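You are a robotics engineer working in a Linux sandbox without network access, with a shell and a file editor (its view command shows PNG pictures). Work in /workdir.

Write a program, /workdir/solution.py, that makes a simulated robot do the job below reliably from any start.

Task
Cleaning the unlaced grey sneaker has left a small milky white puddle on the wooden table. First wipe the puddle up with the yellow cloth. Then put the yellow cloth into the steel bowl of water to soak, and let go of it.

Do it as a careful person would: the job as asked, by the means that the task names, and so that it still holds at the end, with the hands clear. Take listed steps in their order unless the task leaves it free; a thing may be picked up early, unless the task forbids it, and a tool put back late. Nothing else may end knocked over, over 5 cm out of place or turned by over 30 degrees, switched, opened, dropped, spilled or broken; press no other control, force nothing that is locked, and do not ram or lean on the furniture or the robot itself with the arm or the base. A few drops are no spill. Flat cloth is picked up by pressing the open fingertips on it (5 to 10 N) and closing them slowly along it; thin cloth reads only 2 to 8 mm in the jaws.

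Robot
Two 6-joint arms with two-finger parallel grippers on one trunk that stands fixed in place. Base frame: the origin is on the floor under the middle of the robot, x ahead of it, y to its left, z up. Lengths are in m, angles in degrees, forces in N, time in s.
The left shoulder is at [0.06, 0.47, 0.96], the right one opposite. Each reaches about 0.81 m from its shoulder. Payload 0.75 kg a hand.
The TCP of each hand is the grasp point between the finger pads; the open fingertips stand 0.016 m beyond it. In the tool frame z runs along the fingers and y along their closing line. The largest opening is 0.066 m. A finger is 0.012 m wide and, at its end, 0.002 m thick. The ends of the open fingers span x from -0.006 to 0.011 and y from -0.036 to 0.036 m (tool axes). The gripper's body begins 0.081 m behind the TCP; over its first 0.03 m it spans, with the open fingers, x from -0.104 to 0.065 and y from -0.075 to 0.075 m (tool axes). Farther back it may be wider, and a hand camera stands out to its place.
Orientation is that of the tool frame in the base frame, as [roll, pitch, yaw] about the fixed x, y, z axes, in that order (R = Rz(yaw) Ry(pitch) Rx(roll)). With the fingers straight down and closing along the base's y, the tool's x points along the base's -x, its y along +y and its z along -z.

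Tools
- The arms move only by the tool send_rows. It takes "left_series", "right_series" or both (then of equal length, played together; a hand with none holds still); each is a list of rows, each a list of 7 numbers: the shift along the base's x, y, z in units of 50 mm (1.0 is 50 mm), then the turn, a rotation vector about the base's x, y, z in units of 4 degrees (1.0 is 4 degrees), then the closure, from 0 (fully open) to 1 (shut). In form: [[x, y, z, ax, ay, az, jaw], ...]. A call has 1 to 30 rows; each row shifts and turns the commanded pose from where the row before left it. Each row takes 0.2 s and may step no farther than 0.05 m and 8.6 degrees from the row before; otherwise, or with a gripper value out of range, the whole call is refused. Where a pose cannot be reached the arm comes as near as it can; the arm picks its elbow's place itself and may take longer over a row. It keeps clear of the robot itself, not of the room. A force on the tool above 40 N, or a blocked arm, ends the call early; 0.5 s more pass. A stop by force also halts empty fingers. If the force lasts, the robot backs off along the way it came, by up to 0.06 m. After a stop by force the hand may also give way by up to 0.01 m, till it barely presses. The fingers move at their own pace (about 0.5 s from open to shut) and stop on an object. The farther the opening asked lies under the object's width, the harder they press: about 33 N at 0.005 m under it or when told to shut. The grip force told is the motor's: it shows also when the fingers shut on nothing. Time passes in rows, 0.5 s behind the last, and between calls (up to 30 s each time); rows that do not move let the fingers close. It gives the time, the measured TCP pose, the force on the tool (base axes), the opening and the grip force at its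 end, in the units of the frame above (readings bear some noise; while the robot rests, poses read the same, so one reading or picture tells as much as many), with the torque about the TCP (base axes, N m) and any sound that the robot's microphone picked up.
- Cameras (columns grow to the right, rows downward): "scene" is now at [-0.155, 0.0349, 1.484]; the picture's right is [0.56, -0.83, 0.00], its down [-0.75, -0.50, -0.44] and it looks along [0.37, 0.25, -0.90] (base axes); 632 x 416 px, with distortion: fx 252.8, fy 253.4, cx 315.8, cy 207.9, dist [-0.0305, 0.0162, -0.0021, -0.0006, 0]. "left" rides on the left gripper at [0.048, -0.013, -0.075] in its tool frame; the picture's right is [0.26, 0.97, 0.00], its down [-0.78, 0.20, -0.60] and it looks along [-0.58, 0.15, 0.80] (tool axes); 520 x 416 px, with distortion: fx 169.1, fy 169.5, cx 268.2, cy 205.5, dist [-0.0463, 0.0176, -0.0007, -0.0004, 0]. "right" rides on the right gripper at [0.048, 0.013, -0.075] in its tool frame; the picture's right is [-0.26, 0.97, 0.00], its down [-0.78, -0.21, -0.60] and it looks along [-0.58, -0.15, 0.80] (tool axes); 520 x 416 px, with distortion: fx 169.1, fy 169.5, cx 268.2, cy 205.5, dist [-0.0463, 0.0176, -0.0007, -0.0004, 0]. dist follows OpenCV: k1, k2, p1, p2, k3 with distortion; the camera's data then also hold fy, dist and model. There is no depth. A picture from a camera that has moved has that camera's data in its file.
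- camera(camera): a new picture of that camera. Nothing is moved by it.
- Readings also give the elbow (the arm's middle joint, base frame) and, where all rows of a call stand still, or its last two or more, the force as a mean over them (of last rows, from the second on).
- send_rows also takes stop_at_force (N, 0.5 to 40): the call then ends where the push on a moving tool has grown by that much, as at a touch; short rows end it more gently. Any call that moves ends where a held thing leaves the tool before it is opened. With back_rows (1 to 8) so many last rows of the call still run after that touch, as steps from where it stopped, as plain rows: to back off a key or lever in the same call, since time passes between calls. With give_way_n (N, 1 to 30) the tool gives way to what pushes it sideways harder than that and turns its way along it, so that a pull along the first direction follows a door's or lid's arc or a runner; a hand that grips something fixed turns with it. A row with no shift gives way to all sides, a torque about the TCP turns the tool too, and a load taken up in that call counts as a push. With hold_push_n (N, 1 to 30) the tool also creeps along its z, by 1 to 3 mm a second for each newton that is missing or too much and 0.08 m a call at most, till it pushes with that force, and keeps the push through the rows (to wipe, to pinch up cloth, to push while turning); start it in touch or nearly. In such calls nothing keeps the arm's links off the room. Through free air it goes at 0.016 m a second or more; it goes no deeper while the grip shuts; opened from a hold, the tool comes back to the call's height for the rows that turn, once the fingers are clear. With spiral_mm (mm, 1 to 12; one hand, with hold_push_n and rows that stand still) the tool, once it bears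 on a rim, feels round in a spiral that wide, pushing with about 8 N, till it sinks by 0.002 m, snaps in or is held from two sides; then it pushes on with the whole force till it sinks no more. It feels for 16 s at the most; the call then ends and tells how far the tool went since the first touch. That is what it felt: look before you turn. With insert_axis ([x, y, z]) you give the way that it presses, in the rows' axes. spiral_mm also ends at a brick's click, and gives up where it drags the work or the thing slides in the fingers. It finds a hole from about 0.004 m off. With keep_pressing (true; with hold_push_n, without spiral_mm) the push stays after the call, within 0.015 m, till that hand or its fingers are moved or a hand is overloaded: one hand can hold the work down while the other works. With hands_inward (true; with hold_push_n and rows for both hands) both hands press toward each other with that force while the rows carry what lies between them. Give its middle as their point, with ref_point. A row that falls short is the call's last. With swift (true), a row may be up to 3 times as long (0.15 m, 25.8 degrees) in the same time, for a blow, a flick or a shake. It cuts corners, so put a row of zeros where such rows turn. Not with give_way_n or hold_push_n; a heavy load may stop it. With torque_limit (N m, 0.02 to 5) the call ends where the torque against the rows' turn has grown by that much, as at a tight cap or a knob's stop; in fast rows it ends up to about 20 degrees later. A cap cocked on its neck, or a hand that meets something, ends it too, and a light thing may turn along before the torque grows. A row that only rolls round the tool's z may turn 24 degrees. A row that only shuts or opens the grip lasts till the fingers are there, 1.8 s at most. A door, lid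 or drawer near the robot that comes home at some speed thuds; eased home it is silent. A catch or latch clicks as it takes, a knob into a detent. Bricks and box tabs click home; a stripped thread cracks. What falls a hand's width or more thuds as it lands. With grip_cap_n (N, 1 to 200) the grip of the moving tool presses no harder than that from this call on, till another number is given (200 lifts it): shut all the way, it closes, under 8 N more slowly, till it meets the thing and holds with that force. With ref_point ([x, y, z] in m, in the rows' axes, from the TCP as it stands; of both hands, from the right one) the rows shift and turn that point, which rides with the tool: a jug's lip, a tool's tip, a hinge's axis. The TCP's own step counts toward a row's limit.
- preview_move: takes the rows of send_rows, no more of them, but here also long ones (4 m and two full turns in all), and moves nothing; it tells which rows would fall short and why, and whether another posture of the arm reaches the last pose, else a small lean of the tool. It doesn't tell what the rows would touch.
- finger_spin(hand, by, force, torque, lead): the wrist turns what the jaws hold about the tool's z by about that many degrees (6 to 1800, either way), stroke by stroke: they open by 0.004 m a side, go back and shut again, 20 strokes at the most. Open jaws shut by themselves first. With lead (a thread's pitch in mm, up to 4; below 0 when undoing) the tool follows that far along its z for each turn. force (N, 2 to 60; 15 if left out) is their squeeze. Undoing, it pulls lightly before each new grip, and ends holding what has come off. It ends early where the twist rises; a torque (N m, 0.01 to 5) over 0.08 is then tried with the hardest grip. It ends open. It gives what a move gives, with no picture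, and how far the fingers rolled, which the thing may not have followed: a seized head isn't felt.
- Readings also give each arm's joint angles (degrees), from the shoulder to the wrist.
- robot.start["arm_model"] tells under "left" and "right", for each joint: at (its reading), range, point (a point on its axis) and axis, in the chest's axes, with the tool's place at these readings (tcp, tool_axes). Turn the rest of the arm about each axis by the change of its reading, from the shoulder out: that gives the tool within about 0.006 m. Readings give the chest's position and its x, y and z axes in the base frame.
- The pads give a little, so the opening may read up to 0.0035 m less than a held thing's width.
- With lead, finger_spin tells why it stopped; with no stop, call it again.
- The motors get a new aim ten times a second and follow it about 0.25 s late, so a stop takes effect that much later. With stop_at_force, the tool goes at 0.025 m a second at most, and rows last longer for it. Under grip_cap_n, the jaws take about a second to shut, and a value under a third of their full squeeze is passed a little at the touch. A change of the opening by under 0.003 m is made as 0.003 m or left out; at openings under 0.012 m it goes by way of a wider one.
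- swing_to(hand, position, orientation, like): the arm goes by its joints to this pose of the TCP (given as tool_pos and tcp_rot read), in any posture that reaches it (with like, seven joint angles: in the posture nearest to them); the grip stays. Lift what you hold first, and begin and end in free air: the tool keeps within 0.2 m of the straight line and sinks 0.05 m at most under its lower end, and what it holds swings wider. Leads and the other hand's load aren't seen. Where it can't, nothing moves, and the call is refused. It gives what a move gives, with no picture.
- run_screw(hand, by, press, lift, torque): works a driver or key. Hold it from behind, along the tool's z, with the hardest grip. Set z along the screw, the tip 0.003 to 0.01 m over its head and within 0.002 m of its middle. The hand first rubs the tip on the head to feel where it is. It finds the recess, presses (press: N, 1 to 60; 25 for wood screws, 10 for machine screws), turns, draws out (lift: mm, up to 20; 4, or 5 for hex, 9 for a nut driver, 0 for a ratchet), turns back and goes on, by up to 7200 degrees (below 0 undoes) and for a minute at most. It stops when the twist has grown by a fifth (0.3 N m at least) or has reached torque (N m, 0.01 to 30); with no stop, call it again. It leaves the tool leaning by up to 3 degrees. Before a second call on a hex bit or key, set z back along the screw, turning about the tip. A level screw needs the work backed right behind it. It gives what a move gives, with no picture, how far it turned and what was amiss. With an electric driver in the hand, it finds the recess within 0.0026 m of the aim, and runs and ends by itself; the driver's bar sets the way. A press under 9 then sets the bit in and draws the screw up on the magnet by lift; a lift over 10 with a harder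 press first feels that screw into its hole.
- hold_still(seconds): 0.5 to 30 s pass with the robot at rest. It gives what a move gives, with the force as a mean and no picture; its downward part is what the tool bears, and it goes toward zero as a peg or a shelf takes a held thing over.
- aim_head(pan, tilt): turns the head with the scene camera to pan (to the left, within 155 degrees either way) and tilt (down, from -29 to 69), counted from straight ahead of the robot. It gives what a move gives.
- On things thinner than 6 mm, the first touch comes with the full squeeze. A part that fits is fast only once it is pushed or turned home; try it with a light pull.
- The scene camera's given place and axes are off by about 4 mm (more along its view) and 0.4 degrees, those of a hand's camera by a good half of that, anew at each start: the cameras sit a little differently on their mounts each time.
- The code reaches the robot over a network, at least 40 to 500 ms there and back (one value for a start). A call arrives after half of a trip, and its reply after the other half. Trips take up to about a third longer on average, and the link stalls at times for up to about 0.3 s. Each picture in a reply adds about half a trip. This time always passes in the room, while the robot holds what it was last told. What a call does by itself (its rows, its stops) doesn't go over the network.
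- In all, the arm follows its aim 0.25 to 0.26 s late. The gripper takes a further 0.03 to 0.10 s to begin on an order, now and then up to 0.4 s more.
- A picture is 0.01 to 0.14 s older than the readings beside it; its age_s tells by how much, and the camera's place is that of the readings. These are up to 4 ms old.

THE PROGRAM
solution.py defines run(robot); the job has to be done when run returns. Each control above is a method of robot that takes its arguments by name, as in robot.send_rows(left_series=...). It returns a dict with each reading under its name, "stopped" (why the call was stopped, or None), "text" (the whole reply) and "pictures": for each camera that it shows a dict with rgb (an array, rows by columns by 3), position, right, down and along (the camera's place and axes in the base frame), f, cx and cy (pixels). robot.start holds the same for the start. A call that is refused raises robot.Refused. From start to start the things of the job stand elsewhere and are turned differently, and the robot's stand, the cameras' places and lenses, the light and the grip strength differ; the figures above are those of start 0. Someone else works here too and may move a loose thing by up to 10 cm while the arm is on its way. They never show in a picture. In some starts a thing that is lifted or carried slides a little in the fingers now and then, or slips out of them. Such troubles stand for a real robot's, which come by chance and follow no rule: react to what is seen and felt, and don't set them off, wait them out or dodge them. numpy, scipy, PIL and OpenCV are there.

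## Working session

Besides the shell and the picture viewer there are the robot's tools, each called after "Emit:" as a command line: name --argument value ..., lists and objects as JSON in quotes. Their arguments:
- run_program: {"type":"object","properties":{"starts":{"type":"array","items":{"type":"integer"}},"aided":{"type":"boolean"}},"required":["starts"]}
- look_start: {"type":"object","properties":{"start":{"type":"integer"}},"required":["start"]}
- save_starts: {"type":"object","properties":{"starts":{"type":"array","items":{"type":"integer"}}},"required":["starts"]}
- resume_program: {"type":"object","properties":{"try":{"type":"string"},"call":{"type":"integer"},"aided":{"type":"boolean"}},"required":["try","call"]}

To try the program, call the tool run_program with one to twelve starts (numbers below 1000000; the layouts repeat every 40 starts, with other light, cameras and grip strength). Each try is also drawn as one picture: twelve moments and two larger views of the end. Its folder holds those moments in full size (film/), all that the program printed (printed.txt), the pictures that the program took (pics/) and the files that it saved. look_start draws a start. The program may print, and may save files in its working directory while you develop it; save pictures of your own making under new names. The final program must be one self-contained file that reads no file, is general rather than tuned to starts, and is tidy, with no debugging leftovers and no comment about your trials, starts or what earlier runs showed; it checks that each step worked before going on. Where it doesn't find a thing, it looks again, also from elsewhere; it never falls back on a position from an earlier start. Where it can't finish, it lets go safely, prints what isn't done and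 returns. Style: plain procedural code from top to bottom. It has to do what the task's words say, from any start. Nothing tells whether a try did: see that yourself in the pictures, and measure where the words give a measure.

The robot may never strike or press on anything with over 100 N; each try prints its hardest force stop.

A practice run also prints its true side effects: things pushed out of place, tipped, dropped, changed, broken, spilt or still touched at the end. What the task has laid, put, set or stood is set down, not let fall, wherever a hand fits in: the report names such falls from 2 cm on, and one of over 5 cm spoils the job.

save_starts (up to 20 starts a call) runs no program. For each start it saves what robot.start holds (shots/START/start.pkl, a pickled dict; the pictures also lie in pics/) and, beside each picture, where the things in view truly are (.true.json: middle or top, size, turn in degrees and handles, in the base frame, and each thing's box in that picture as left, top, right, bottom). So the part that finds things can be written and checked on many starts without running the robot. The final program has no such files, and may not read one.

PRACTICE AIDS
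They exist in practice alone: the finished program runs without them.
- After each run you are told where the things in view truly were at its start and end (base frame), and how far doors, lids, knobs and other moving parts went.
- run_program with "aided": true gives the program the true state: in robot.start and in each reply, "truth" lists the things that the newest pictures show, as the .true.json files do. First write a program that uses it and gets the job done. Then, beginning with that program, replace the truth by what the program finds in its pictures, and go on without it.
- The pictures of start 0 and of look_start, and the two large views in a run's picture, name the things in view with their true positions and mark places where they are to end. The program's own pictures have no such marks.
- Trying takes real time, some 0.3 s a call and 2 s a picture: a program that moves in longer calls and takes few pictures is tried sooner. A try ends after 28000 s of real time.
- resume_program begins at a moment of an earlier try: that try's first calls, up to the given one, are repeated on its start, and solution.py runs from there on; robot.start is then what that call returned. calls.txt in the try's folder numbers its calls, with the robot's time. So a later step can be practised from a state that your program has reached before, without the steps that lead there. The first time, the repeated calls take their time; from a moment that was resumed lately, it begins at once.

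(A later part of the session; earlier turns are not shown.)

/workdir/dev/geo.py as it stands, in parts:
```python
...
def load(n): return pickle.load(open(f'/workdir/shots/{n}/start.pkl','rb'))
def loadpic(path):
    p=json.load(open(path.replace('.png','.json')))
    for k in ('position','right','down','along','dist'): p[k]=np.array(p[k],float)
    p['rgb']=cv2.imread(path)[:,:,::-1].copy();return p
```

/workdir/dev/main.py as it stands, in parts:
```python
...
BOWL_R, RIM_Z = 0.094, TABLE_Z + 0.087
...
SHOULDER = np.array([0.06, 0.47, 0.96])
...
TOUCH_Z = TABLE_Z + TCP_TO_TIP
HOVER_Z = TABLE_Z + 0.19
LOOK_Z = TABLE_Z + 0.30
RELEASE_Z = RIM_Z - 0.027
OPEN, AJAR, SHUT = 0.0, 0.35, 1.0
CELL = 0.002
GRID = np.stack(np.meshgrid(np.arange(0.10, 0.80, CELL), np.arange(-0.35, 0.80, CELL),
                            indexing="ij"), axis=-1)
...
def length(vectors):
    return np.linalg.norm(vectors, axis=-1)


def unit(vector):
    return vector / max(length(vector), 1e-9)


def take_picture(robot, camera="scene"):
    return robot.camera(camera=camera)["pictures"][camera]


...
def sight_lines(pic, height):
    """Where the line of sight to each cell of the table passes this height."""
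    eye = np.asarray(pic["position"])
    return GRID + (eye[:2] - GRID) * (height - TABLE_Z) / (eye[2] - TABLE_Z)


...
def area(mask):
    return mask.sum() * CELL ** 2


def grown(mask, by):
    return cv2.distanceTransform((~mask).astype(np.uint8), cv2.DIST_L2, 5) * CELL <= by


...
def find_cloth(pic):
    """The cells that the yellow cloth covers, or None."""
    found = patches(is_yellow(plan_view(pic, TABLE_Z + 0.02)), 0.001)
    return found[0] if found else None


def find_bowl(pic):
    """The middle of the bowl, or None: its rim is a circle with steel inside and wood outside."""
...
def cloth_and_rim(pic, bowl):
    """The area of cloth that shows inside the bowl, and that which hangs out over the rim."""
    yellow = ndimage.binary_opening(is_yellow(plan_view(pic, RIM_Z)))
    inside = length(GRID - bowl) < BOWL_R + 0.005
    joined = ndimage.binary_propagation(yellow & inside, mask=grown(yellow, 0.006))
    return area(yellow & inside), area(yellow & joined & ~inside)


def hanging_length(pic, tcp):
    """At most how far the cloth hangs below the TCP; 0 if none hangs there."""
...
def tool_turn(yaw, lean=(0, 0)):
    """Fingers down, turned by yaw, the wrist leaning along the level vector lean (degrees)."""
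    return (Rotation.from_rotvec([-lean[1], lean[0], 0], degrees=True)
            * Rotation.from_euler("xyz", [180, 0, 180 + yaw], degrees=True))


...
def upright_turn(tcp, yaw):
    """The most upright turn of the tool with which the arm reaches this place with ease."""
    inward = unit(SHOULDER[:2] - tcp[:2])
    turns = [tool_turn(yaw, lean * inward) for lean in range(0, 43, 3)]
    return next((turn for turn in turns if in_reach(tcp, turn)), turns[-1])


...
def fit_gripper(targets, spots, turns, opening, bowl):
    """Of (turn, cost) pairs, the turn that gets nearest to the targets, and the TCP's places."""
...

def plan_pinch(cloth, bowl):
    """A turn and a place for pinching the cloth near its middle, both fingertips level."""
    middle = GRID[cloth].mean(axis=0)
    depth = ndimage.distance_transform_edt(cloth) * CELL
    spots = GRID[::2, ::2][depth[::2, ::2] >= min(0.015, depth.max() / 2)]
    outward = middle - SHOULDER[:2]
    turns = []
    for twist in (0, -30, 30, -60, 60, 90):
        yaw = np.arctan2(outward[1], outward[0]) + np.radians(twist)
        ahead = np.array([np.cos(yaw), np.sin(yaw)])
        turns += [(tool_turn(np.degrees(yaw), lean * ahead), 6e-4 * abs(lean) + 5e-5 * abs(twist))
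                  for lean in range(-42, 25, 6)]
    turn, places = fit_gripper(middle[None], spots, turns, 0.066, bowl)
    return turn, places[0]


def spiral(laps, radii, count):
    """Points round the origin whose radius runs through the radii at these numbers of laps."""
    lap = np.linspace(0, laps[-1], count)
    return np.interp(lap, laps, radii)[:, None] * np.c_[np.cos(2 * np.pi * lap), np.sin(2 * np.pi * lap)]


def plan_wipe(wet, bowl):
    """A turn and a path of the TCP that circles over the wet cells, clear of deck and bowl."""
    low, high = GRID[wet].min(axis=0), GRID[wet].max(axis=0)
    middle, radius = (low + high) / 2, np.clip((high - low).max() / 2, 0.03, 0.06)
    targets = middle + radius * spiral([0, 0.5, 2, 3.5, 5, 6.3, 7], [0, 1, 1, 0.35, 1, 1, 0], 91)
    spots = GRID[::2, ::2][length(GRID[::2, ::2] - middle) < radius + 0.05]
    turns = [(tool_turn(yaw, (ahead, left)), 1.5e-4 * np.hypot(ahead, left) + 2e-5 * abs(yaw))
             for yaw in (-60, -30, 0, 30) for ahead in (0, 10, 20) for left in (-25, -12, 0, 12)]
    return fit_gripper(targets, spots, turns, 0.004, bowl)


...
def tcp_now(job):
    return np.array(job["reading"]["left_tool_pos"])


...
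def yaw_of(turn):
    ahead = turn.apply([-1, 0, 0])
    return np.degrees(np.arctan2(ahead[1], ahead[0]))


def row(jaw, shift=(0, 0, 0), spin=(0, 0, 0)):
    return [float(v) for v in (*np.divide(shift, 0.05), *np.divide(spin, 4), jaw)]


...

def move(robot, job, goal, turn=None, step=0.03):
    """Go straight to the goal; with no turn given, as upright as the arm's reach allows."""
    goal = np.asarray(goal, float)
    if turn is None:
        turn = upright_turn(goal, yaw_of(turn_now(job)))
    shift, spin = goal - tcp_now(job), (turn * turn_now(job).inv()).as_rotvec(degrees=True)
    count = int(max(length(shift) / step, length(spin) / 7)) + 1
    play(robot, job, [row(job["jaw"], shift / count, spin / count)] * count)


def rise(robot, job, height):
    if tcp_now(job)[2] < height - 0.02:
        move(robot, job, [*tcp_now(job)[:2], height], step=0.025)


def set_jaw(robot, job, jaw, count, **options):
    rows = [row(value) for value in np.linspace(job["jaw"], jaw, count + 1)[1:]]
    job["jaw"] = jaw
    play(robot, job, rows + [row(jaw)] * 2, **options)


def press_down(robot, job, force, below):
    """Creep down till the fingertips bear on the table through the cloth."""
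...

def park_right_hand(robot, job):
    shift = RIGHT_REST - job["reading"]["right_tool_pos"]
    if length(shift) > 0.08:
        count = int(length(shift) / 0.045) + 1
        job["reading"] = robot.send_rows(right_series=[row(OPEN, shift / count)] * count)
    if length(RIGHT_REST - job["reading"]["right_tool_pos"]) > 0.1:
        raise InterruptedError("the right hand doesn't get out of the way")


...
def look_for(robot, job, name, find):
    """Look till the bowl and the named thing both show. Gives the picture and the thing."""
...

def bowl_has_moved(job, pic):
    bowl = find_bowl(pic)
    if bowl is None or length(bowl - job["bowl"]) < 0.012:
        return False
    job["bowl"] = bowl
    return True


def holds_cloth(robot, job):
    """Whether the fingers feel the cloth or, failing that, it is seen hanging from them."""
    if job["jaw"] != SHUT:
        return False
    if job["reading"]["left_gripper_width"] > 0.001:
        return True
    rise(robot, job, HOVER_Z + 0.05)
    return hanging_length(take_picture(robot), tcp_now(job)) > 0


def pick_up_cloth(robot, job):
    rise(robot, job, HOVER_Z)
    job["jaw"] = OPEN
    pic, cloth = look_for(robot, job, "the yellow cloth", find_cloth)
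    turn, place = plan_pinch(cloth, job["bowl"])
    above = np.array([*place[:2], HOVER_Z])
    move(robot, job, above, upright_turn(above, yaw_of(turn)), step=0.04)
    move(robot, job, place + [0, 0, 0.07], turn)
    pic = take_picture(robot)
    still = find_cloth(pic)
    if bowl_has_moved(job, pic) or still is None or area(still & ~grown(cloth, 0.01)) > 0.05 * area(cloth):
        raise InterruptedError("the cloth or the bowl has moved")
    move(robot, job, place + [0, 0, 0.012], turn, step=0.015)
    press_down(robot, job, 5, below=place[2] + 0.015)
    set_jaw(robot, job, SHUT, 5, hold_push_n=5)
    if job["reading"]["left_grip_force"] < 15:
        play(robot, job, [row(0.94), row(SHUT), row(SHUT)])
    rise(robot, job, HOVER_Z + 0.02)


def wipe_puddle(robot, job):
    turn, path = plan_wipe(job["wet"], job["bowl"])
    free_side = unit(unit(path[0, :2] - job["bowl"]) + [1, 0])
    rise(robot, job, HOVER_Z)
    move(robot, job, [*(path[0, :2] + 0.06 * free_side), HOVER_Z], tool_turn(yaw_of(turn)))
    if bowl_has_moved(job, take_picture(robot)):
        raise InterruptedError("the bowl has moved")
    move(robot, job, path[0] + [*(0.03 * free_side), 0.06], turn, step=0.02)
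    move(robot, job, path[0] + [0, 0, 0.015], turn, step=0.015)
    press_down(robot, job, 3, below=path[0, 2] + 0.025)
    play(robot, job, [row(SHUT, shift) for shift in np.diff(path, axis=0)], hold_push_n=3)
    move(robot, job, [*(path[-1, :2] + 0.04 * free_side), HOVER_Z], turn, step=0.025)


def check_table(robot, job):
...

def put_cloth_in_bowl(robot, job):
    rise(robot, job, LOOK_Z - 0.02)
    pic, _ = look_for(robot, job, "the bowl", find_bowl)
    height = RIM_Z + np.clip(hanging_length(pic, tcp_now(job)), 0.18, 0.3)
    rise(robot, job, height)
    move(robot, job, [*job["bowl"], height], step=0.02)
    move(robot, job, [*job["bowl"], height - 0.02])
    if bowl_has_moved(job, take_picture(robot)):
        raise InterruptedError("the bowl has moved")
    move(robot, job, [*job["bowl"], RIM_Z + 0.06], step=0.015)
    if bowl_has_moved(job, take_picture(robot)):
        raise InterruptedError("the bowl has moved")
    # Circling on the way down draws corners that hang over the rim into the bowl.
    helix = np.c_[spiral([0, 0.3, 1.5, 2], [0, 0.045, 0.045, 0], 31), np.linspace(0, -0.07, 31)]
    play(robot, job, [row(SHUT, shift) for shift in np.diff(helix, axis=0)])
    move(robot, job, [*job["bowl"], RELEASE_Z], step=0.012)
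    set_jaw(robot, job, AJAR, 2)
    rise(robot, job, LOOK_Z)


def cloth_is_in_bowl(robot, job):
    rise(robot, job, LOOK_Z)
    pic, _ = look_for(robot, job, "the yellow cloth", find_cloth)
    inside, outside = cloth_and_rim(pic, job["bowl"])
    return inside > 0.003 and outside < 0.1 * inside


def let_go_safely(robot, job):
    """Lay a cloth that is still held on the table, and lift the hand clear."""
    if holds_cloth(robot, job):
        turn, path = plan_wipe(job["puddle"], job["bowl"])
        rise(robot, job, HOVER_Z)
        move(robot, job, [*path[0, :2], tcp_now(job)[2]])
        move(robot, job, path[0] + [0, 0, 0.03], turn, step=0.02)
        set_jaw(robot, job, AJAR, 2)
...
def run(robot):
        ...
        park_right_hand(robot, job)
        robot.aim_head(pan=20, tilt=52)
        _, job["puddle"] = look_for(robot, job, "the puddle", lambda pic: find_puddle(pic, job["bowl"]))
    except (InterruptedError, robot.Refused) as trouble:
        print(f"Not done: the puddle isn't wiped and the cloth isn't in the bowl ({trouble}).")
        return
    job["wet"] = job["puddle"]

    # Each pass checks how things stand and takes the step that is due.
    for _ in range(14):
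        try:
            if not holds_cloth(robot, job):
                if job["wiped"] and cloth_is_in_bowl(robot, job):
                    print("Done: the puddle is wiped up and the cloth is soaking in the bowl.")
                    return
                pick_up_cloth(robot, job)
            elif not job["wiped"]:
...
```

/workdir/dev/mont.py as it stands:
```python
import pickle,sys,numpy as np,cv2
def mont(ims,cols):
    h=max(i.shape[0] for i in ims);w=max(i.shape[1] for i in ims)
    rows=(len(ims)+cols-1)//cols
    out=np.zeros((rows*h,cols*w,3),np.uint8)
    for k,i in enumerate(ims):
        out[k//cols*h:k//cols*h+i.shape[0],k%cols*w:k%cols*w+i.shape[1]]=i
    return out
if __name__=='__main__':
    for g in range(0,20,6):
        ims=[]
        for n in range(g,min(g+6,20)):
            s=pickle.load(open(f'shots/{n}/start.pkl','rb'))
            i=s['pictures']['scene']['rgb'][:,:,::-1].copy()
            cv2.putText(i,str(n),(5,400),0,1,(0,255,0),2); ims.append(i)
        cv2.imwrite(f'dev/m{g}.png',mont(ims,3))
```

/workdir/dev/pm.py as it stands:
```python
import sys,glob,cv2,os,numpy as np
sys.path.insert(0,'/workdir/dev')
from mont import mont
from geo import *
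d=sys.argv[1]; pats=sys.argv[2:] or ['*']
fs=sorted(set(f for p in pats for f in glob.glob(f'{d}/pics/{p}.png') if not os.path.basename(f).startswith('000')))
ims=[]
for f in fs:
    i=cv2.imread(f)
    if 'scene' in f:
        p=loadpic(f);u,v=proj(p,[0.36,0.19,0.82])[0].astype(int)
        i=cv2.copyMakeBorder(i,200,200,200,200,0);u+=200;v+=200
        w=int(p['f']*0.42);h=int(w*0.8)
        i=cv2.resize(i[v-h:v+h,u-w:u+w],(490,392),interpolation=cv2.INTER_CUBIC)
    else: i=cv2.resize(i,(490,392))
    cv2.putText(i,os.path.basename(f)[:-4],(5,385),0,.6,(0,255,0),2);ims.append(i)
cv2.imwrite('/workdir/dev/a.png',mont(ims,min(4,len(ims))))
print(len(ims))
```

View /workdir/dev/a.png

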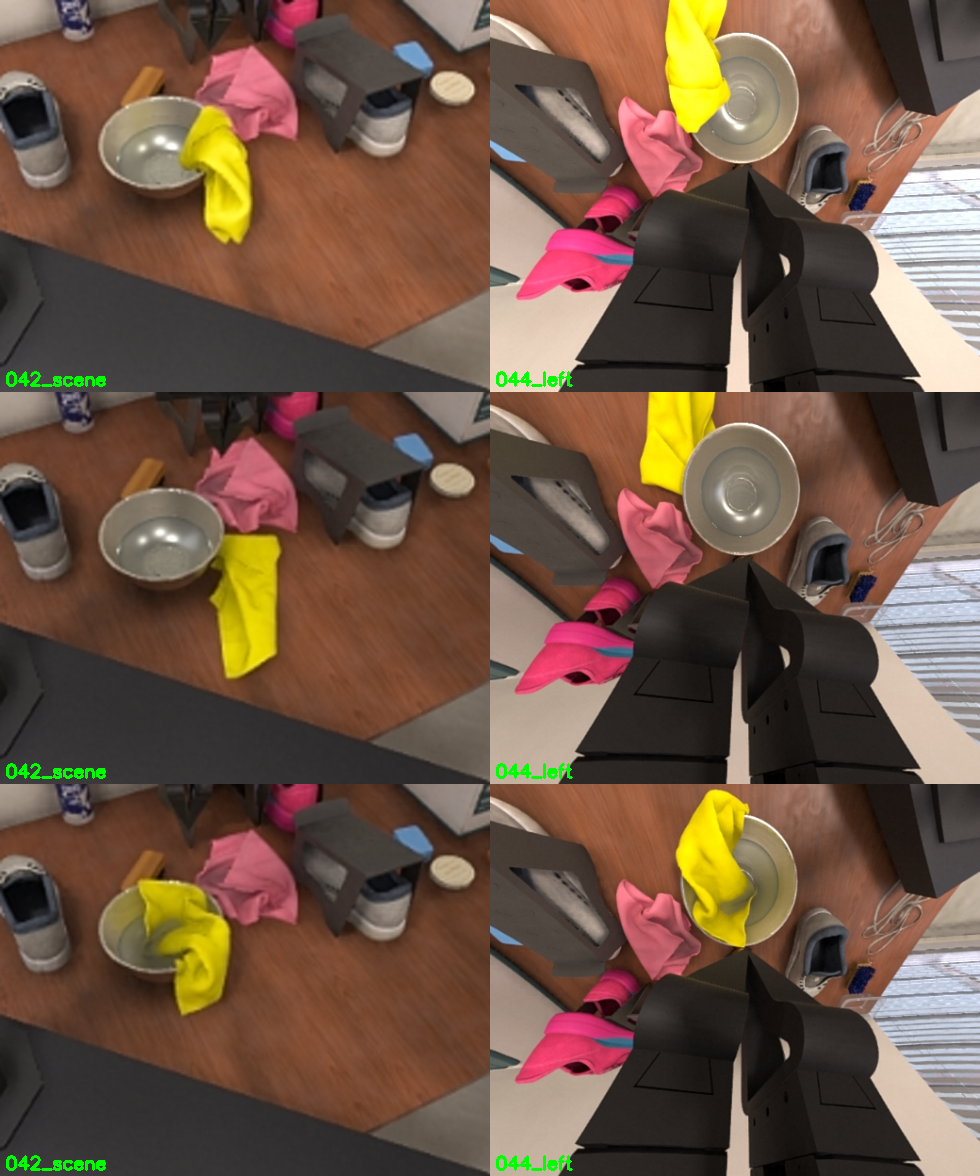

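```bash
cd /workdir && cat > dev/ed.py <<'E'
import re
s=open('/workdir/dev/main.py').read()
def sub(a,b):
    global s
    assert s.count(a)==1,(s.count(a),a); s=s.replace(a,b)
def func(name,new):
    global s
    m=re.search(r'def %s\(.*?\n(?=\n\n(def |# ---))'%name,s,re.S); s=s[:m.start()]+new.lstrip('\n')+s[m.end():]
def save(): open('/workdir/dev/main.py','w').write(s)
E
cp dev/main.py dev/main_v1.py
cd dev && python - <<'E'
from ed import *
func('plan_pinch','''
def plan_pinch_on_table(cloth, bowl):
    """A turn and a place for pinching the cloth near its middle, both fingertips level."""
    middle = GRID[cloth].mean(axis=0)
    depth = ndimage.distance_transform_edt(cloth) * CELL
    spots = GRID[::2, ::2][depth[::2, ::2] >= min(0.015, depth.max() / 2)]
    outward = middle - SHOULDER[:2]
    turns = []
    for twist in (0, -30, 30, -60, 60, 90):
        yaw = np.arctan2(outward[1], outward[0]) + np.radians(twist)
        ahead = np.array([np.cos(yaw), np.sin(yaw)])
        turns += [(tool_turn(np.degrees(yaw), lean * ahead), 6e-4 * abs(lean) + 5e-5 * abs(twist))
                  for lean in range(-42, 25, 6)]
    turn, places = fit_gripper(middle[None], spots, turns, 0.066, bowl)
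    return turn, places[0]


def plan_pinch(pic, cloth, bowl):
    """Turn, place and jaw for a pinch on the table or the bowl's floor; the rim would tip."""
    inside, outside = cloth_and_rim(pic, bowl)
    from_bowl = sight_lines(pic, RIM_Z - 0.02) - bowl
    on_table = cloth & (length(from_bowl) > BOWL_R + 0.05) if inside > 0.001 else cloth
    if on_table.any() and inside < max(outside, 0.003):
        return *plan_pinch_on_table(on_table, bowl), OPEN
    place = np.array([*(bowl + 0.012 * unit(from_bowl[cloth].mean(axis=0))), TOUCH_Z + 0.015])
    return upright_turn(place, 0), place, AJAR
''')
sub("np.clip((high - low).max() / 2, 0.03, 0.06)","np.clip((high - low).max() / 2 + 0.006, 0.035, 0.06)")
func('play','''
def feels_cloth(job):
    return job["jaw"] == SHUT and job["reading"]["left_gripper_width"] > 0.001


def play(robot, job, rows, **options):
    """Send rows to the left hand. A stop or a lost cloth interrupts the step under way."""
    for first in range(0, len(rows), 30):
        felt = feels_cloth(job)
        job["reading"] = robot.send_rows(left_series=rows[first:first + 30], **options)
        if job["reading"]["stopped"]:
            raise InterruptedError(job["reading"]["stopped"])
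        if felt and not feels_cloth(job):
            raise InterruptedError("the fingers feel no cloth")
''')
sub('''    play(robot, job, [row(job["jaw"], shift / count, spin / count)] * count)
''','''    play(robot, job, [row(job["jaw"], shift / count, spin / count)] * count)
    if length(goal - tcp_now(job)) > within:
        raise InterruptedError("the hand doesn't get to its place")
''')
sub("def move(robot, job, goal, turn=None, step=0.03):","def move(robot, job, goal, turn=None, step=0.03, within=0.07):")
func('bowl_has_moved','''
def confirm_bowl(robot, job):
    """Take a picture, and interrupt the step under way if the bowl stands elsewhere in it."""
    pic = take_picture(robot)
    bowl = find_bowl(pic)
    if bowl is not None and length(bowl - job["bowl"]) > 0.012:
        job["bowl"] = bowl
        raise InterruptedError("the bowl has moved")
    return pic
''')
func('holds_cloth','''
def holds_cloth(robot, job):
    """Whether the fingers feel the cloth or, failing that, it is seen hanging from them."""
    if job["jaw"] != SHUT or feels_cloth(job):
        return feels_cloth(job)
    rise(robot, job, LOOK_Z)
    return hanging_length(take_picture(robot), tcp_now(job)) > 0
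''')
func('pick_up_cloth','''
def pick_up_cloth(robot, job):
    rise(robot, job, HOVER_Z)
    pic, cloth = look_for(robot, job, "the yellow cloth", find_cloth)
    turn, place, job["jaw"] = plan_pinch(pic, cloth, job["bowl"])
    above = np.array([*place[:2], HOVER_Z])
    move(robot, job, above, upright_turn(above, yaw_of(turn)), step=0.04)
    move(robot, job, place + [0, 0, 0.07], turn)
    still = find_cloth(confirm_bowl(robot, job))
    if still is None or area(still & ~grown(cloth, 0.01)) > 0.05 * area(cloth):
        raise InterruptedError("the cloth has moved")
    move(robot, job, place + [0, 0, 0.012], turn, step=0.015)
    press_down(robot, job, 5, below=place[2] + 0.015)
    set_jaw(robot, job, SHUT, 5, hold_push_n=5, grip_cap_n=200)
    # Once off the table, the fingers can close up firmly on the fold.
    play(robot, job, [row(SHUT, (0, 0, 0.015))] * 3)
    play(robot, job, [row(SHUT)] * 2, grip_cap_n=25)
    rise(robot, job, HOVER_Z + 0.02)
''')
func('wipe_puddle','''
def wipe_puddle(robot, job):
    turn, path = plan_wipe(job["wet"], job["bowl"])
    free_side = unit(unit(path[0, :2] - job["bowl"]) + [1, 0])
    rise(robot, job, HOVER_Z)
    move(robot, job, [*(path[0, :2] + 0.06 * free_side), HOVER_Z], tool_turn(yaw_of(turn)))
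    confirm_bowl(robot, job)
    move(robot, job, path[0] + [*(0.03 * free_side), 0.06], turn, step=0.02)
    move(robot, job, path[0] + [0, 0, 0.015], turn, step=0.015)
    confirm_bowl(robot, job)
    press_down(robot, job, 3, below=path[0, 2] + 0.025)
    play(robot, job, [row(SHUT, shift) for shift in np.diff(path, axis=0)], hold_push_n=3)
    move(robot, job, [*(path[-1, :2] + 0.04 * free_side), HOVER_Z], turn, step=0.025)
''')
func('put_cloth_in_bowl','''
def put_cloth_in_bowl(robot, job):
    rise(robot, job, LOOK_Z - 0.02)
    pic, _ = look_for(robot, job, "the bowl", find_bowl)
    height = RIM_Z + np.clip(hanging_length(pic, tcp_now(job)), 0.18, 0.32)
    rise(robot, job, height)
    move(robot, job, [*job["bowl"], height], step=0.02)
    move(robot, job, [*job["bowl"], height - 0.02])
    confirm_bowl(robot, job)
    move(robot, job, [*job["bowl"], RIM_Z + 0.06], step=0.015, within=0.04)
    confirm_bowl(robot, job)
    # Circling on the way down draws corners that hang over the rim into the bowl.
    helix = np.c_[spiral([0, 0.3, 1.5, 2], [0, 0.045, 0.045, 0], 31), np.linspace(0, -0.07, 31)]
    play(robot, job, [row(SHUT, shift) for shift in np.diff(helix, axis=0)])
    move(robot, job, [*job["bowl"], RELEASE_Z], step=0.012, within=0.025)
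    set_jaw(robot, job, AJAR, 2)
    rise(robot, job, LOOK_Z)
''')
func('cloth_is_in_bowl','''
def cloth_is_in_bowl(robot, job):
    """Look from the head, and from the hand for the side of the bowl that the head can't see."""
    rise(robot, job, LOOK_Z)
    pic, _ = look_for(robot, job, "the yellow cloth", find_cloth)
    areas = [cloth_and_rim(pic, job["bowl"])]
    move(robot, job, [*job["bowl"], LOOK_Z])
    pic = take_picture(robot, "left")
    bowl = find_bowl(pic)
    if bowl is not None:
        areas.append(cloth_and_rim(pic, bowl))
    inside, outside = np.max(areas, axis=0)
    return inside > 0.003 and outside < 0.1 * inside
''')
save()
E
cd .. && cat > dev/hook.py <<'E'


# ---- development logging
_run = run
_f = None
def _log(*a): print(*a, file=_f, flush=True)
def _wrap(name, fmt):
    f = globals().get(name)
    if f is None: return
    def g(*a, **k):
        out = f(*a, **k)
        _log('   ', name, '->', fmt(out))
        return out
    globals()[name] = g
_m = lambda m: None if m is None else (round(float(area(m))*1e4,1), GRID[m].mean(0).round(3).tolist() if m.any() else '')
for _n in ('find_cloth','find_puddle','find_smears'): _wrap(_n, _m)
for _n in ('find_bowl','cloth_and_rim','hanging_length','holds_cloth','cloth_is_in_bowl'): _wrap(_n, lambda o: None if o is None else np.round(np.array(o,float),4).tolist())
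_wrap('fit_gripper', lambda o: (round(yaw_of(o[0])), (-o[0].apply([0,0,1])).round(2).tolist(), o[1].min(0).round(3).tolist(), o[1].max(0).round(3).tolist()))
class _Log:
    def __init__(s, r): s.r=r; s.start=r.start; s.Refused=r.Refused; s.n=0
    def __getattr__(s, name):
        def f(**k):
            import sys
            r = getattr(s.r, name)(**k); s.n+=1
            if name=='send_rows': s.last=r
            fr=sys._getframe(1); who=[]
            while fr and fr.f_code.co_name not in ('run',): who.append(fr.f_code.co_name); fr=fr.f_back
            who='<'.join(w for w in who if w not in('play','take_picture','g'))
            if name=='send_rows':
                _log(f"{s.n} {who} t={r['t']:.1f} p={r['left_tool_pos']} r={r['left_tcp_rot']} F={r['left_wrist_force']} w={r['left_gripper_width']} g={r['left_grip_force']} j5={r['left_joint angles'][5]}", r['stopped'] or '', [l for l in r['text'].splitlines() if not l.startswith(('t:','left','right_','chest','head'))] or '')
            else:
                _log(s.n, who, name, k)
                for x in r.get('truth') or []:
                    if name=='camera' and (x['name']=='steel bowl' or x['name']=='microfibre cloth' and x['lies_open']!=0.44): _log('      TRUE',x['name'],x['centre'],x.get('corners',''),x.get('top_z',''),x.get('own_corners',''))
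            return r
        return f
def run(robot):
    global _f
    _f=open('log.txt','w')
    _run(_Log(robot))
E
cat > dev/mk.py <<'E'
# practice variants: mk.py [wiped]
import sys
s=open('/workdir/dev/main.py').read()
if 'wiped' in sys.argv:
    a=s.index('    try:\n        park_right_hand'); b=s.index('    # Each pass')
    s=s[:a]+'    job.update(wiped=True, jaw=SHUT if robot.start["left_gripper_width"]<0.02 else AJAR, puddle=length(GRID-[0.29,0.19])<0.04)\n'+s[b:]
open('/workdir/solution.py','w').write(s+open('/workdir/dev/hook.py').read())
E
cat > dev/t5.py <<'E'
import sys,glob
sys.path.insert(0,'/workdir/dev')
from geo import load,loadpic
from main import *
import main
m=load(0)['arm_model']['left']; print([j['range'] for j in m['joints']] if 'joints' in m else m.keys())
for n in ('017','018','019'):
    p=loadpic(f'runs/{n}_start9/pics/042_scene.png'); b=find_bowl(p); t,pl,j=plan_pinch(p,find_cloth(p),b); print(n,b,round(yaw_of(t)),(-t.apply([0,0,1])).round(2),pl.round(3),j)
orig=cv2.filter2D; R=[]
def spy(*a,**k):
    f=orig(*a,**k); b=GRID[np.unravel_index(f.argmax(),f.shape)]; R.append((f.max(),f[length(GRID-b)>0.05].max())); return f
cv2.filter2D=spy
for cam in ('scene','left'):
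    R.clear(); fs=[f for f in sorted(glob.glob(f'runs/010_*/pics/*{cam}.png'))]
    for f in fs: find_bowl(loadpic(f))
    r=np.array(R); print(cam,len(r),'best',np.percentile(r[:,0],[0,5,25,50]).round(2),'second',np.percentile(r[:,1],[50,95,100]).round(2),[fs[i][5:] for i in r[:,0].argsort()[:4]])
E
python dev/t5.py; python dev/mk.py wiped
```

```text
dict_keys(['at', 'range', 'point', 'axis', 'slides', 'tcp', 'tool_axes'])
017 [0.41 0.35] 51 [-0.13 -0.16  0.98] [0.366 0.215 0.766] 0.0
018 [0.41 0.35] -99 [-0.03 -0.21  0.98] [0.391 0.199 0.766] 0.0
019 [0.41 0.35] 0 [-0. -0.  1.] [0.409 0.338 0.781] 0.35
scene 122 best [0.55 0.64 0.73 0.81] second [0.25 0.27 0.31] ['010_start12/pics/007_scene.png', '010_start11/pics/007_scene.png', '010_start9/pics/036_scene.png', '010_start7/pics/007_scene.png']
left 36 best [0.29 0.39 0.59 0.79] second [0.23 0.3  0.38] ['010_start2/pics/048_left.png', '010_start3/pics/046_left.png', '010_start7/pics/045_left.png', '010_start9/pics/046_left.png']
```

```bash
cd /workdir && tail -2 runs/017_start9/calls.txt; python -c "
import pickle; print(pickle.load(open('shots/0/start.pkl','rb'))['arm_model']['left']['range'])"
```

```text
30 68.1 s send_rows
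31 68.2 s camera
[[-175.0, 175.0], [-104.0, 70.0], [0.0, 0.0], [2.0, 178.0], [-175.0, 175.0], [-105.0, 126.0], [-175.0, 175.0]]
```

Emit:
resume_program --try "017_start9" --call 31 --aided true

```text
start 9: the program ran to its end; ended at 105 s after 28 calls; force stops 0; side effects: none; picture: runs/020_start9/film.png
truly, at the start (base frame, m): microfibre cloth middle [0.388, 0.047, 0.768], its own corners [[0.248, 0.012, 0.753], [0.348, 0.005, 0.778], [0.493, 0.097, 0.764], [0.365, 0.119, 0.752]], 45% lying open; steel bowl middle [0.403, 0.341, 0.793], turned -46.0 degrees; horsehair brush middle [0.543, 0.444, 0.771], turned 1.0 degrees; unlaced sneaker middle [0.41, 0.594, 0.814], turned 45.0 degrees; bottle cap middle [0.686, 0.659, 0.931], turned -57.0 degrees; microfibre cloth middle [0.613, 0.264, 0.762], its own corners [[0.603, 0.178, 0.757], [0.578, 0.317, 0.768], [0.679, 0.362, 0.752], [0.534, 0.31, 0.768]], 44% lying open; shoe cleaner bottle middle [0.686, 0.659, 0.844], turned -57.0 degrees; shoe stacker middle [0.789, 0.426, 0.824], turned -44.0 degrees; wooden block brush middle [0.343, 0.757, 0.772], turned 43.0 degrees; shoelace middle [0.183, 0.656, 0.752]
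truly, at the end (base frame, m): microfibre cloth middle [0.416, 0.353, 0.799], its own corners [[0.37, 0.374, 0.791], [0.462, 0.374, 0.857], [0.44, 0.313, 0.768], [0.351, 0.327, 0.768]], 16% lying open; steel bowl middle [0.403, 0.341, 0.793], turned -46.0 degrees; horsehair brush middle [0.543, 0.444, 0.771], turned 1.0 degrees; unlaced sneaker middle [0.41, 0.594, 0.814], turned 45.0 degrees; microfibre cloth middle [0.613, 0.264, 0.762], its own corners [[0.603, 0.178, 0.757], [0.578, 0.317, 0.768], [0.679, 0.362, 0.752], [0.534, 0.31, 0.768]], 44% lying open; shoe stacker middle [0.662, 0.104, 0.824], turned -47.0 degrees; bottle cap middle [0.686, 0.659, 0.931], turned -57.0 degrees; shoe stacker middle [0.789, 0.426, 0.824], turned -44.0 degrees; laced sneaker middle [0.654, 0.098, 0.805], turned 51.0 degrees
Done: the puddle is wiped up and the cloth is soaking in the bowl.
```

Emit:
resume_program --try "019_start9" --call 31 --aided true

```text
start 9: the program ran to its end; ended at 110 s after 29 calls; force stops 0; side effects: none; picture: runs/021_start9/film.png
truly, at the start (base frame, m): microfibre cloth middle [0.388, 0.047, 0.768], its own corners [[0.248, 0.012, 0.753], [0.348, 0.005, 0.778], [0.493, 0.097, 0.764], [0.365, 0.119, 0.752]], 45% lying open; steel bowl middle [0.403, 0.341, 0.793], turned -46.0 degrees; horsehair brush middle [0.543, 0.444, 0.771], turned 1.0 degrees; unlaced sneaker middle [0.41, 0.594, 0.814], turned 45.0 degrees; bottle cap middle [0.686, 0.659, 0.931], turned -57.0 degrees; microfibre cloth middle [0.613, 0.264, 0.762], its own corners [[0.603, 0.178, 0.757], [0.578, 0.317, 0.768], [0.679, 0.362, 0.752], [0.534, 0.31, 0.768]], 44% lying open; shoe cleaner bottle middle [0.686, 0.659, 0.844],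 turned -57.0 degrees; shoe stacker middle [0.789, 0.426, 0.824], turned -44.0 degrees; wooden block brush middle [0.343, 0.757, 0.772], turned 43.0 degrees; shoelace middle [0.183, 0.656, 0.752]
truly, at the end (base frame, m): microfibre cloth middle [0.401, 0.342, 0.78], its own corners [[0.45, 0.358, 0.765], [0.444, 0.392, 0.788], [0.417, 0.322, 0.781], [0.371, 0.321, 0.757]], 17% lying open; steel bowl middle [0.403, 0.341, 0.793], turned -47.0 degrees; horsehair brush middle [0.543, 0.444, 0.771], turned 1.0 degrees; unlaced sneaker middle [0.41, 0.594, 0.814], turned 45.0 degrees; microfibre cloth middle [0.613, 0.264, 0.762], its own corners [[0.603, 0.178, 0.757], [0.578, 0.317, 0.768], [0.679, 0.362, 0.752], [0.534, 0.31, 0.768]], 44% lying open; shoe stacker middle [0.662, 0.104, 0.824], turned -47.0 degrees; bottle cap middle [0.686, 0.659, 0.931], turned -57.0 degrees; shoe stacker middle [0.789, 0.426, 0.824], turned -44.0 degrees; laced sneaker middle [0.654, 0.098, 0.805], turned 51.0 degrees
Done: the puddle is wiped up and the cloth is soaking in the bowl.
```

Emit:
resume_program --try "018_start9" --call 31 --aided true

```text
start 9: the program ran to its end; ended at 108 s after 28 calls; force stops 0; side effects: none; picture: runs/022_start9/film.png
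truly, at the start (base frame, m): microfibre cloth middle [0.388, 0.047, 0.768], its own corners [[0.248, 0.012, 0.753], [0.348, 0.005, 0.778], [0.493, 0.097, 0.764], [0.365, 0.119, 0.752]], 45% lying open; steel bowl middle [0.403, 0.341, 0.793], turned -46.0 degrees; horsehair brush middle [0.543, 0.444, 0.771], turned 1.0 degrees; unlaced sneaker middle [0.41, 0.594, 0.814], turned 45.0 degrees; bottle cap middle [0.686, 0.659, 0.931], turned -57.0 degrees; microfibre cloth middle [0.613, 0.264, 0.762], its own corners [[0.603, 0.178, 0.757], [0.578, 0.317, 0.768], [0.679, 0.362, 0.752], [0.534, 0.31, 0.768]], 44% lying open; shoe cleaner bottle middle [0.686, 0.659, 0.844], turned -57.0 degrees; shoe stacker middle [0.789, 0.426, 0.824], turned -44.0 degrees; wooden block brush middle [0.343, 0.757, 0.772], turned 43.0 degrees; shoelace middle [0.183, 0.656, 0.752]
truly, at the end (base frame, m): microfibre cloth middle [0.402, 0.346, 0.791], its own corners [[0.378, 0.388, 0.767], [0.441, 0.315, 0.813], [0.382, 0.402, 0.791], [0.365, 0.328, 0.759]], 16% lying open; steel bowl middle [0.403, 0.341, 0.793], turned -46.0 degrees; horsehair brush middle [0.543, 0.444, 0.771], turned 1.0 degrees; unlaced sneaker middle [0.41, 0.594, 0.814], turned 45.0 degrees; microfibre cloth middle [0.613, 0.264, 0.762], its own corners [[0.603, 0.178, 0.757], [0.578, 0.317, 0.768], [0.679, 0.362, 0.752], [0.534, 0.31, 0.768]], 44% lying open; shoe stacker middle [0.662, 0.104, 0.824], turned -47.0 degrees; bottle cap middle [0.686, 0.659, 0.931], turned -57.0 degrees; shoe stacker middle [0.789, 0.426, 0.824], turned -44.0 degrees; laced sneaker middle [0.654, 0.098, 0.805], turned 51.0 degrees
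Done: the puddle is wiped up and the cloth is soaking in the bowl.
```

```bash
cd /workdir && ls runs/020_start9; for n in 020 021 022; do echo $n; grep -h "press_down\|set_jaw\|hanging\|cloth_and_rim\|[0-9] pick_up_cloth t" $(find runs/${n}_start9 -name log.txt) | cut -c1-150; python dev/pm.py runs/${n}_start9 >/dev/null; cp dev/a.png dev/a$n.png; done; python - <<'E'
import cv2,numpy as np
out=[]
for n in ('020','021','022'):
    i=cv2.imread(f'/workdir/dev/a{n}.png'); t=[i[r*392:r*392+392,c*490:c*490+490] for r in range(i.shape[0]//392) for c in range(4)]
    out.append(np.hstack([t[k] for k in (3,4,5,6,8)]))
cv2.imwrite('/workdir/dev/a.png',cv2.resize(np.vstack(out),None,fx=.75,fy=.75,interpolation=cv2.INTER_AREA))
E
```

```text
calls.txt
film
film.png
log.txt
pics
printed.txt
solution.py
020
    hanging_length -> 0.0
    cloth_and_rim -> [0.0064, 0.0108]
    cloth_and_rim -> [0.0061, 0.0044]
    cloth_and_rim -> [0.0064, 0.0108]
10 press_down<pick_up_cloth t=76.8 p=[0.3668, 0.2151, 0.7673] r=[-179.7, 12.4, -129.8] F=[-0.8, -2.3, 14.9] w=0.0659 g=0.0 j5=43.5  
11 set_jaw<pick_up_cloth t=80.8 p=[0.3665, 0.2168, 0.7676] r=[179.9, 12.5, -129.8] F=[1.1, -2.5, 12.0] w=0.0038 g=21.0 j5=43.9  
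12 pick_up_cloth t=82.0 p=[0.3599, 0.2226, 0.7953] r=[177.7, 12.5, -130.0] F=[-1.3, 1.6, -10.3] w=0.0035 g=21.2 j5=49.8  
13 pick_up_cloth t=83.0 p=[0.36, 0.2225, 0.7958] r=[177.7, 12.5, -129.9] F=[-0.4, 0.9, -9.5] w=0.0035 g=20.9 j5=49.9  
    hanging_length -> 0.07
24 set_jaw<put_cloth_in_bowl t=101.5 p=[0.4072, 0.3496, 0.8112] r=[180.0, 0.1, -129.6] F=[-10.2, 3.8, 2.3] w=0.0427 g=0.1 j5=44.8  
    cloth_and_rim -> [0.0163, 0.0]
    cloth_and_rim -> [0.014, 0.0]
021
    hanging_length -> 0.0
    cloth_and_rim -> [0.0179, 0.0068]
    cloth_and_rim -> [0.0152, 0.0014]
    cloth_and_rim -> [0.0179, 0.0068]
10 press_down<pick_up_cloth t=77.0 p=[0.4081, 0.3376, 0.7771] r=[-179.7, 0.3, 179.7] F=[3.4, -0.8, 6.8] w=0.0432 g=0.0 j5=39.3  
11 set_jaw<pick_up_cloth t=79.4 p=[0.4087, 0.3381, 0.7744] r=[-179.9, 0.5, 179.9] F=[-0.4, 1.3, 8.9] w=0.0073 g=15.4 j5=38.8  
12 pick_up_cloth t=80.6 p=[0.399, 0.3415, 0.803] r=[179.2, -1.9, 179.9] F=[-3.1, 2.6, -10.1] w=0.0065 g=13.8 j5=45.9  
13 pick_up_cloth t=81.6 p=[0.3992, 0.3414, 0.8039] r=[179.2, -1.9, 179.9] F=[-1.4, 1.6, -10.4] w=0.0065 g=13.9 j5=46.0  
    hanging_length -> 0.314
25 set_jaw<put_cloth_in_bowl t=106.6 p=[0.4065, 0.3499, 0.8116] r=[179.9, 0.2, 179.9] F=[-8.6, 3.8, 1.8] w=0.0435 g=0.1 j5=44.8  
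    cloth_and_rim -> [0.007, 0.0]
    cloth_and_rim -> [0.0097, 0.0]
022
    hanging_length -> 0.0
    cloth_and_rim -> [0.0, 0.0193]
    cloth_and_rim -> [0.0004, 0.006]
    cloth_and_rim -> [0.0, 0.0193]
10 press_down<pick_up_cloth t=79.7 p=[0.3936, 0.1972, 0.7712] r=[179.1, -11.8, 80.9] F=[2.4, -3.5, 10.8] w=0.0656 g=0.0 j5=55.1  
11 set_jaw<pick_up_cloth t=83.3 p=[0.3967, 0.1978, 0.7713] r=[178.6, -11.8, 80.8] F=[2.2, -1.2, 10.4] w=0.0111 g=21.0 j5=54.7  
12 pick_up_cloth t=84.5 p=[0.3873, 0.2057, 0.7932] r=[-178.5, -13.6, 80.2] F=[-0.3, 1.7, -9.2] w=0.0105 g=20.9 j5=60.5  
13 pick_up_cloth t=85.5 p=[0.3873, 0.2055, 0.7943] r=[-178.5, -13.6, 80.2] F=[2.0, -0.3, -9.3] w=0.0105 g=21.0 j5=60.7  
    hanging_length -> 0.208
24 set_jaw<put_cloth_in_bowl t=104.3 p=[0.4065, 0.3515, 0.811] r=[180.0, 0.0, 80.6] F=[-11.7, 4.3, 3.0] w=0.0432 g=0.1 j5=44.8  
    cloth_and_rim -> [0.0091, 0.0]
    cloth_and_rim -> [0.0113, 0.0]
```

View /workdir/dev/a.png

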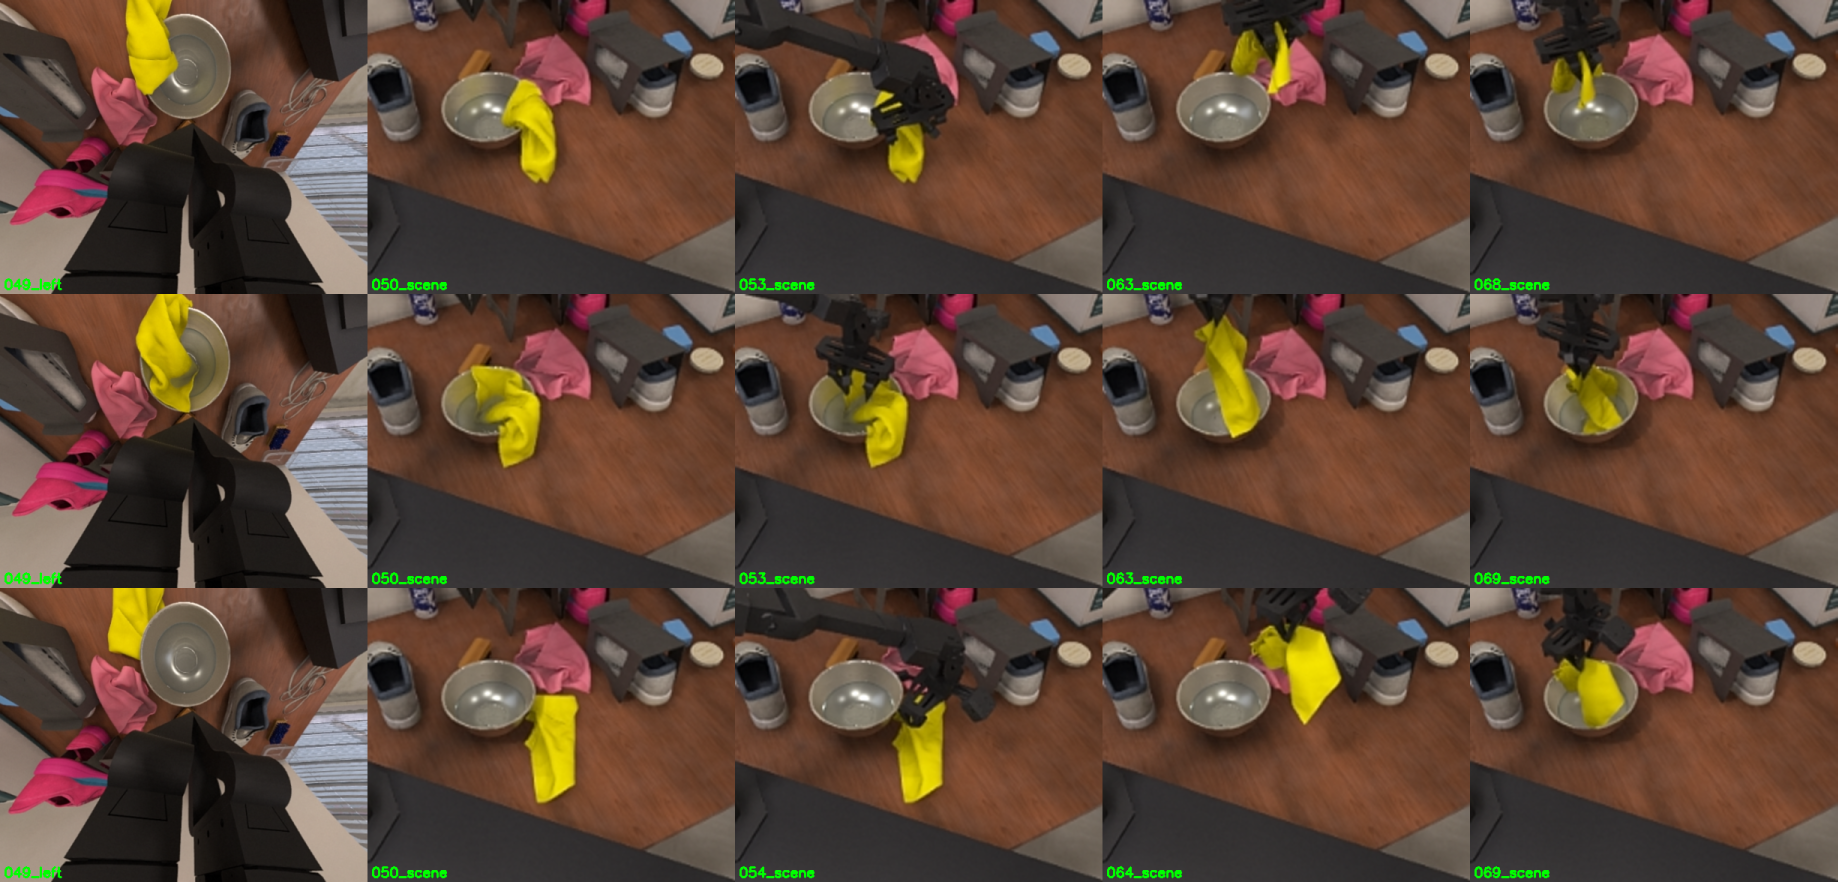

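```bash
cd /workdir/dev && python - <<'E'
from ed import *
sub('''    height = RIM_Z + np.clip(hanging_length(pic, tcp_now(job)), 0.18, 0.32)
    rise(robot, job, height)
    move(robot, job, [*job["bowl"], height], step=0.02)
    move(robot, job, [*job["bowl"], height - 0.02])
''','''    above = np.array([*job["bowl"], RIM_Z + np.clip(hanging_length(pic, tcp_now(job)), 0.18, 0.32)])
    rise(robot, job, above[2])
    move(robot, job, above, upright_turn(above, 0), step=0.02)
    move(robot, job, above - [0, 0, 0.02])
''')
save()
E
cd .. && python dev/mk.py
```

```text
(no output)
```

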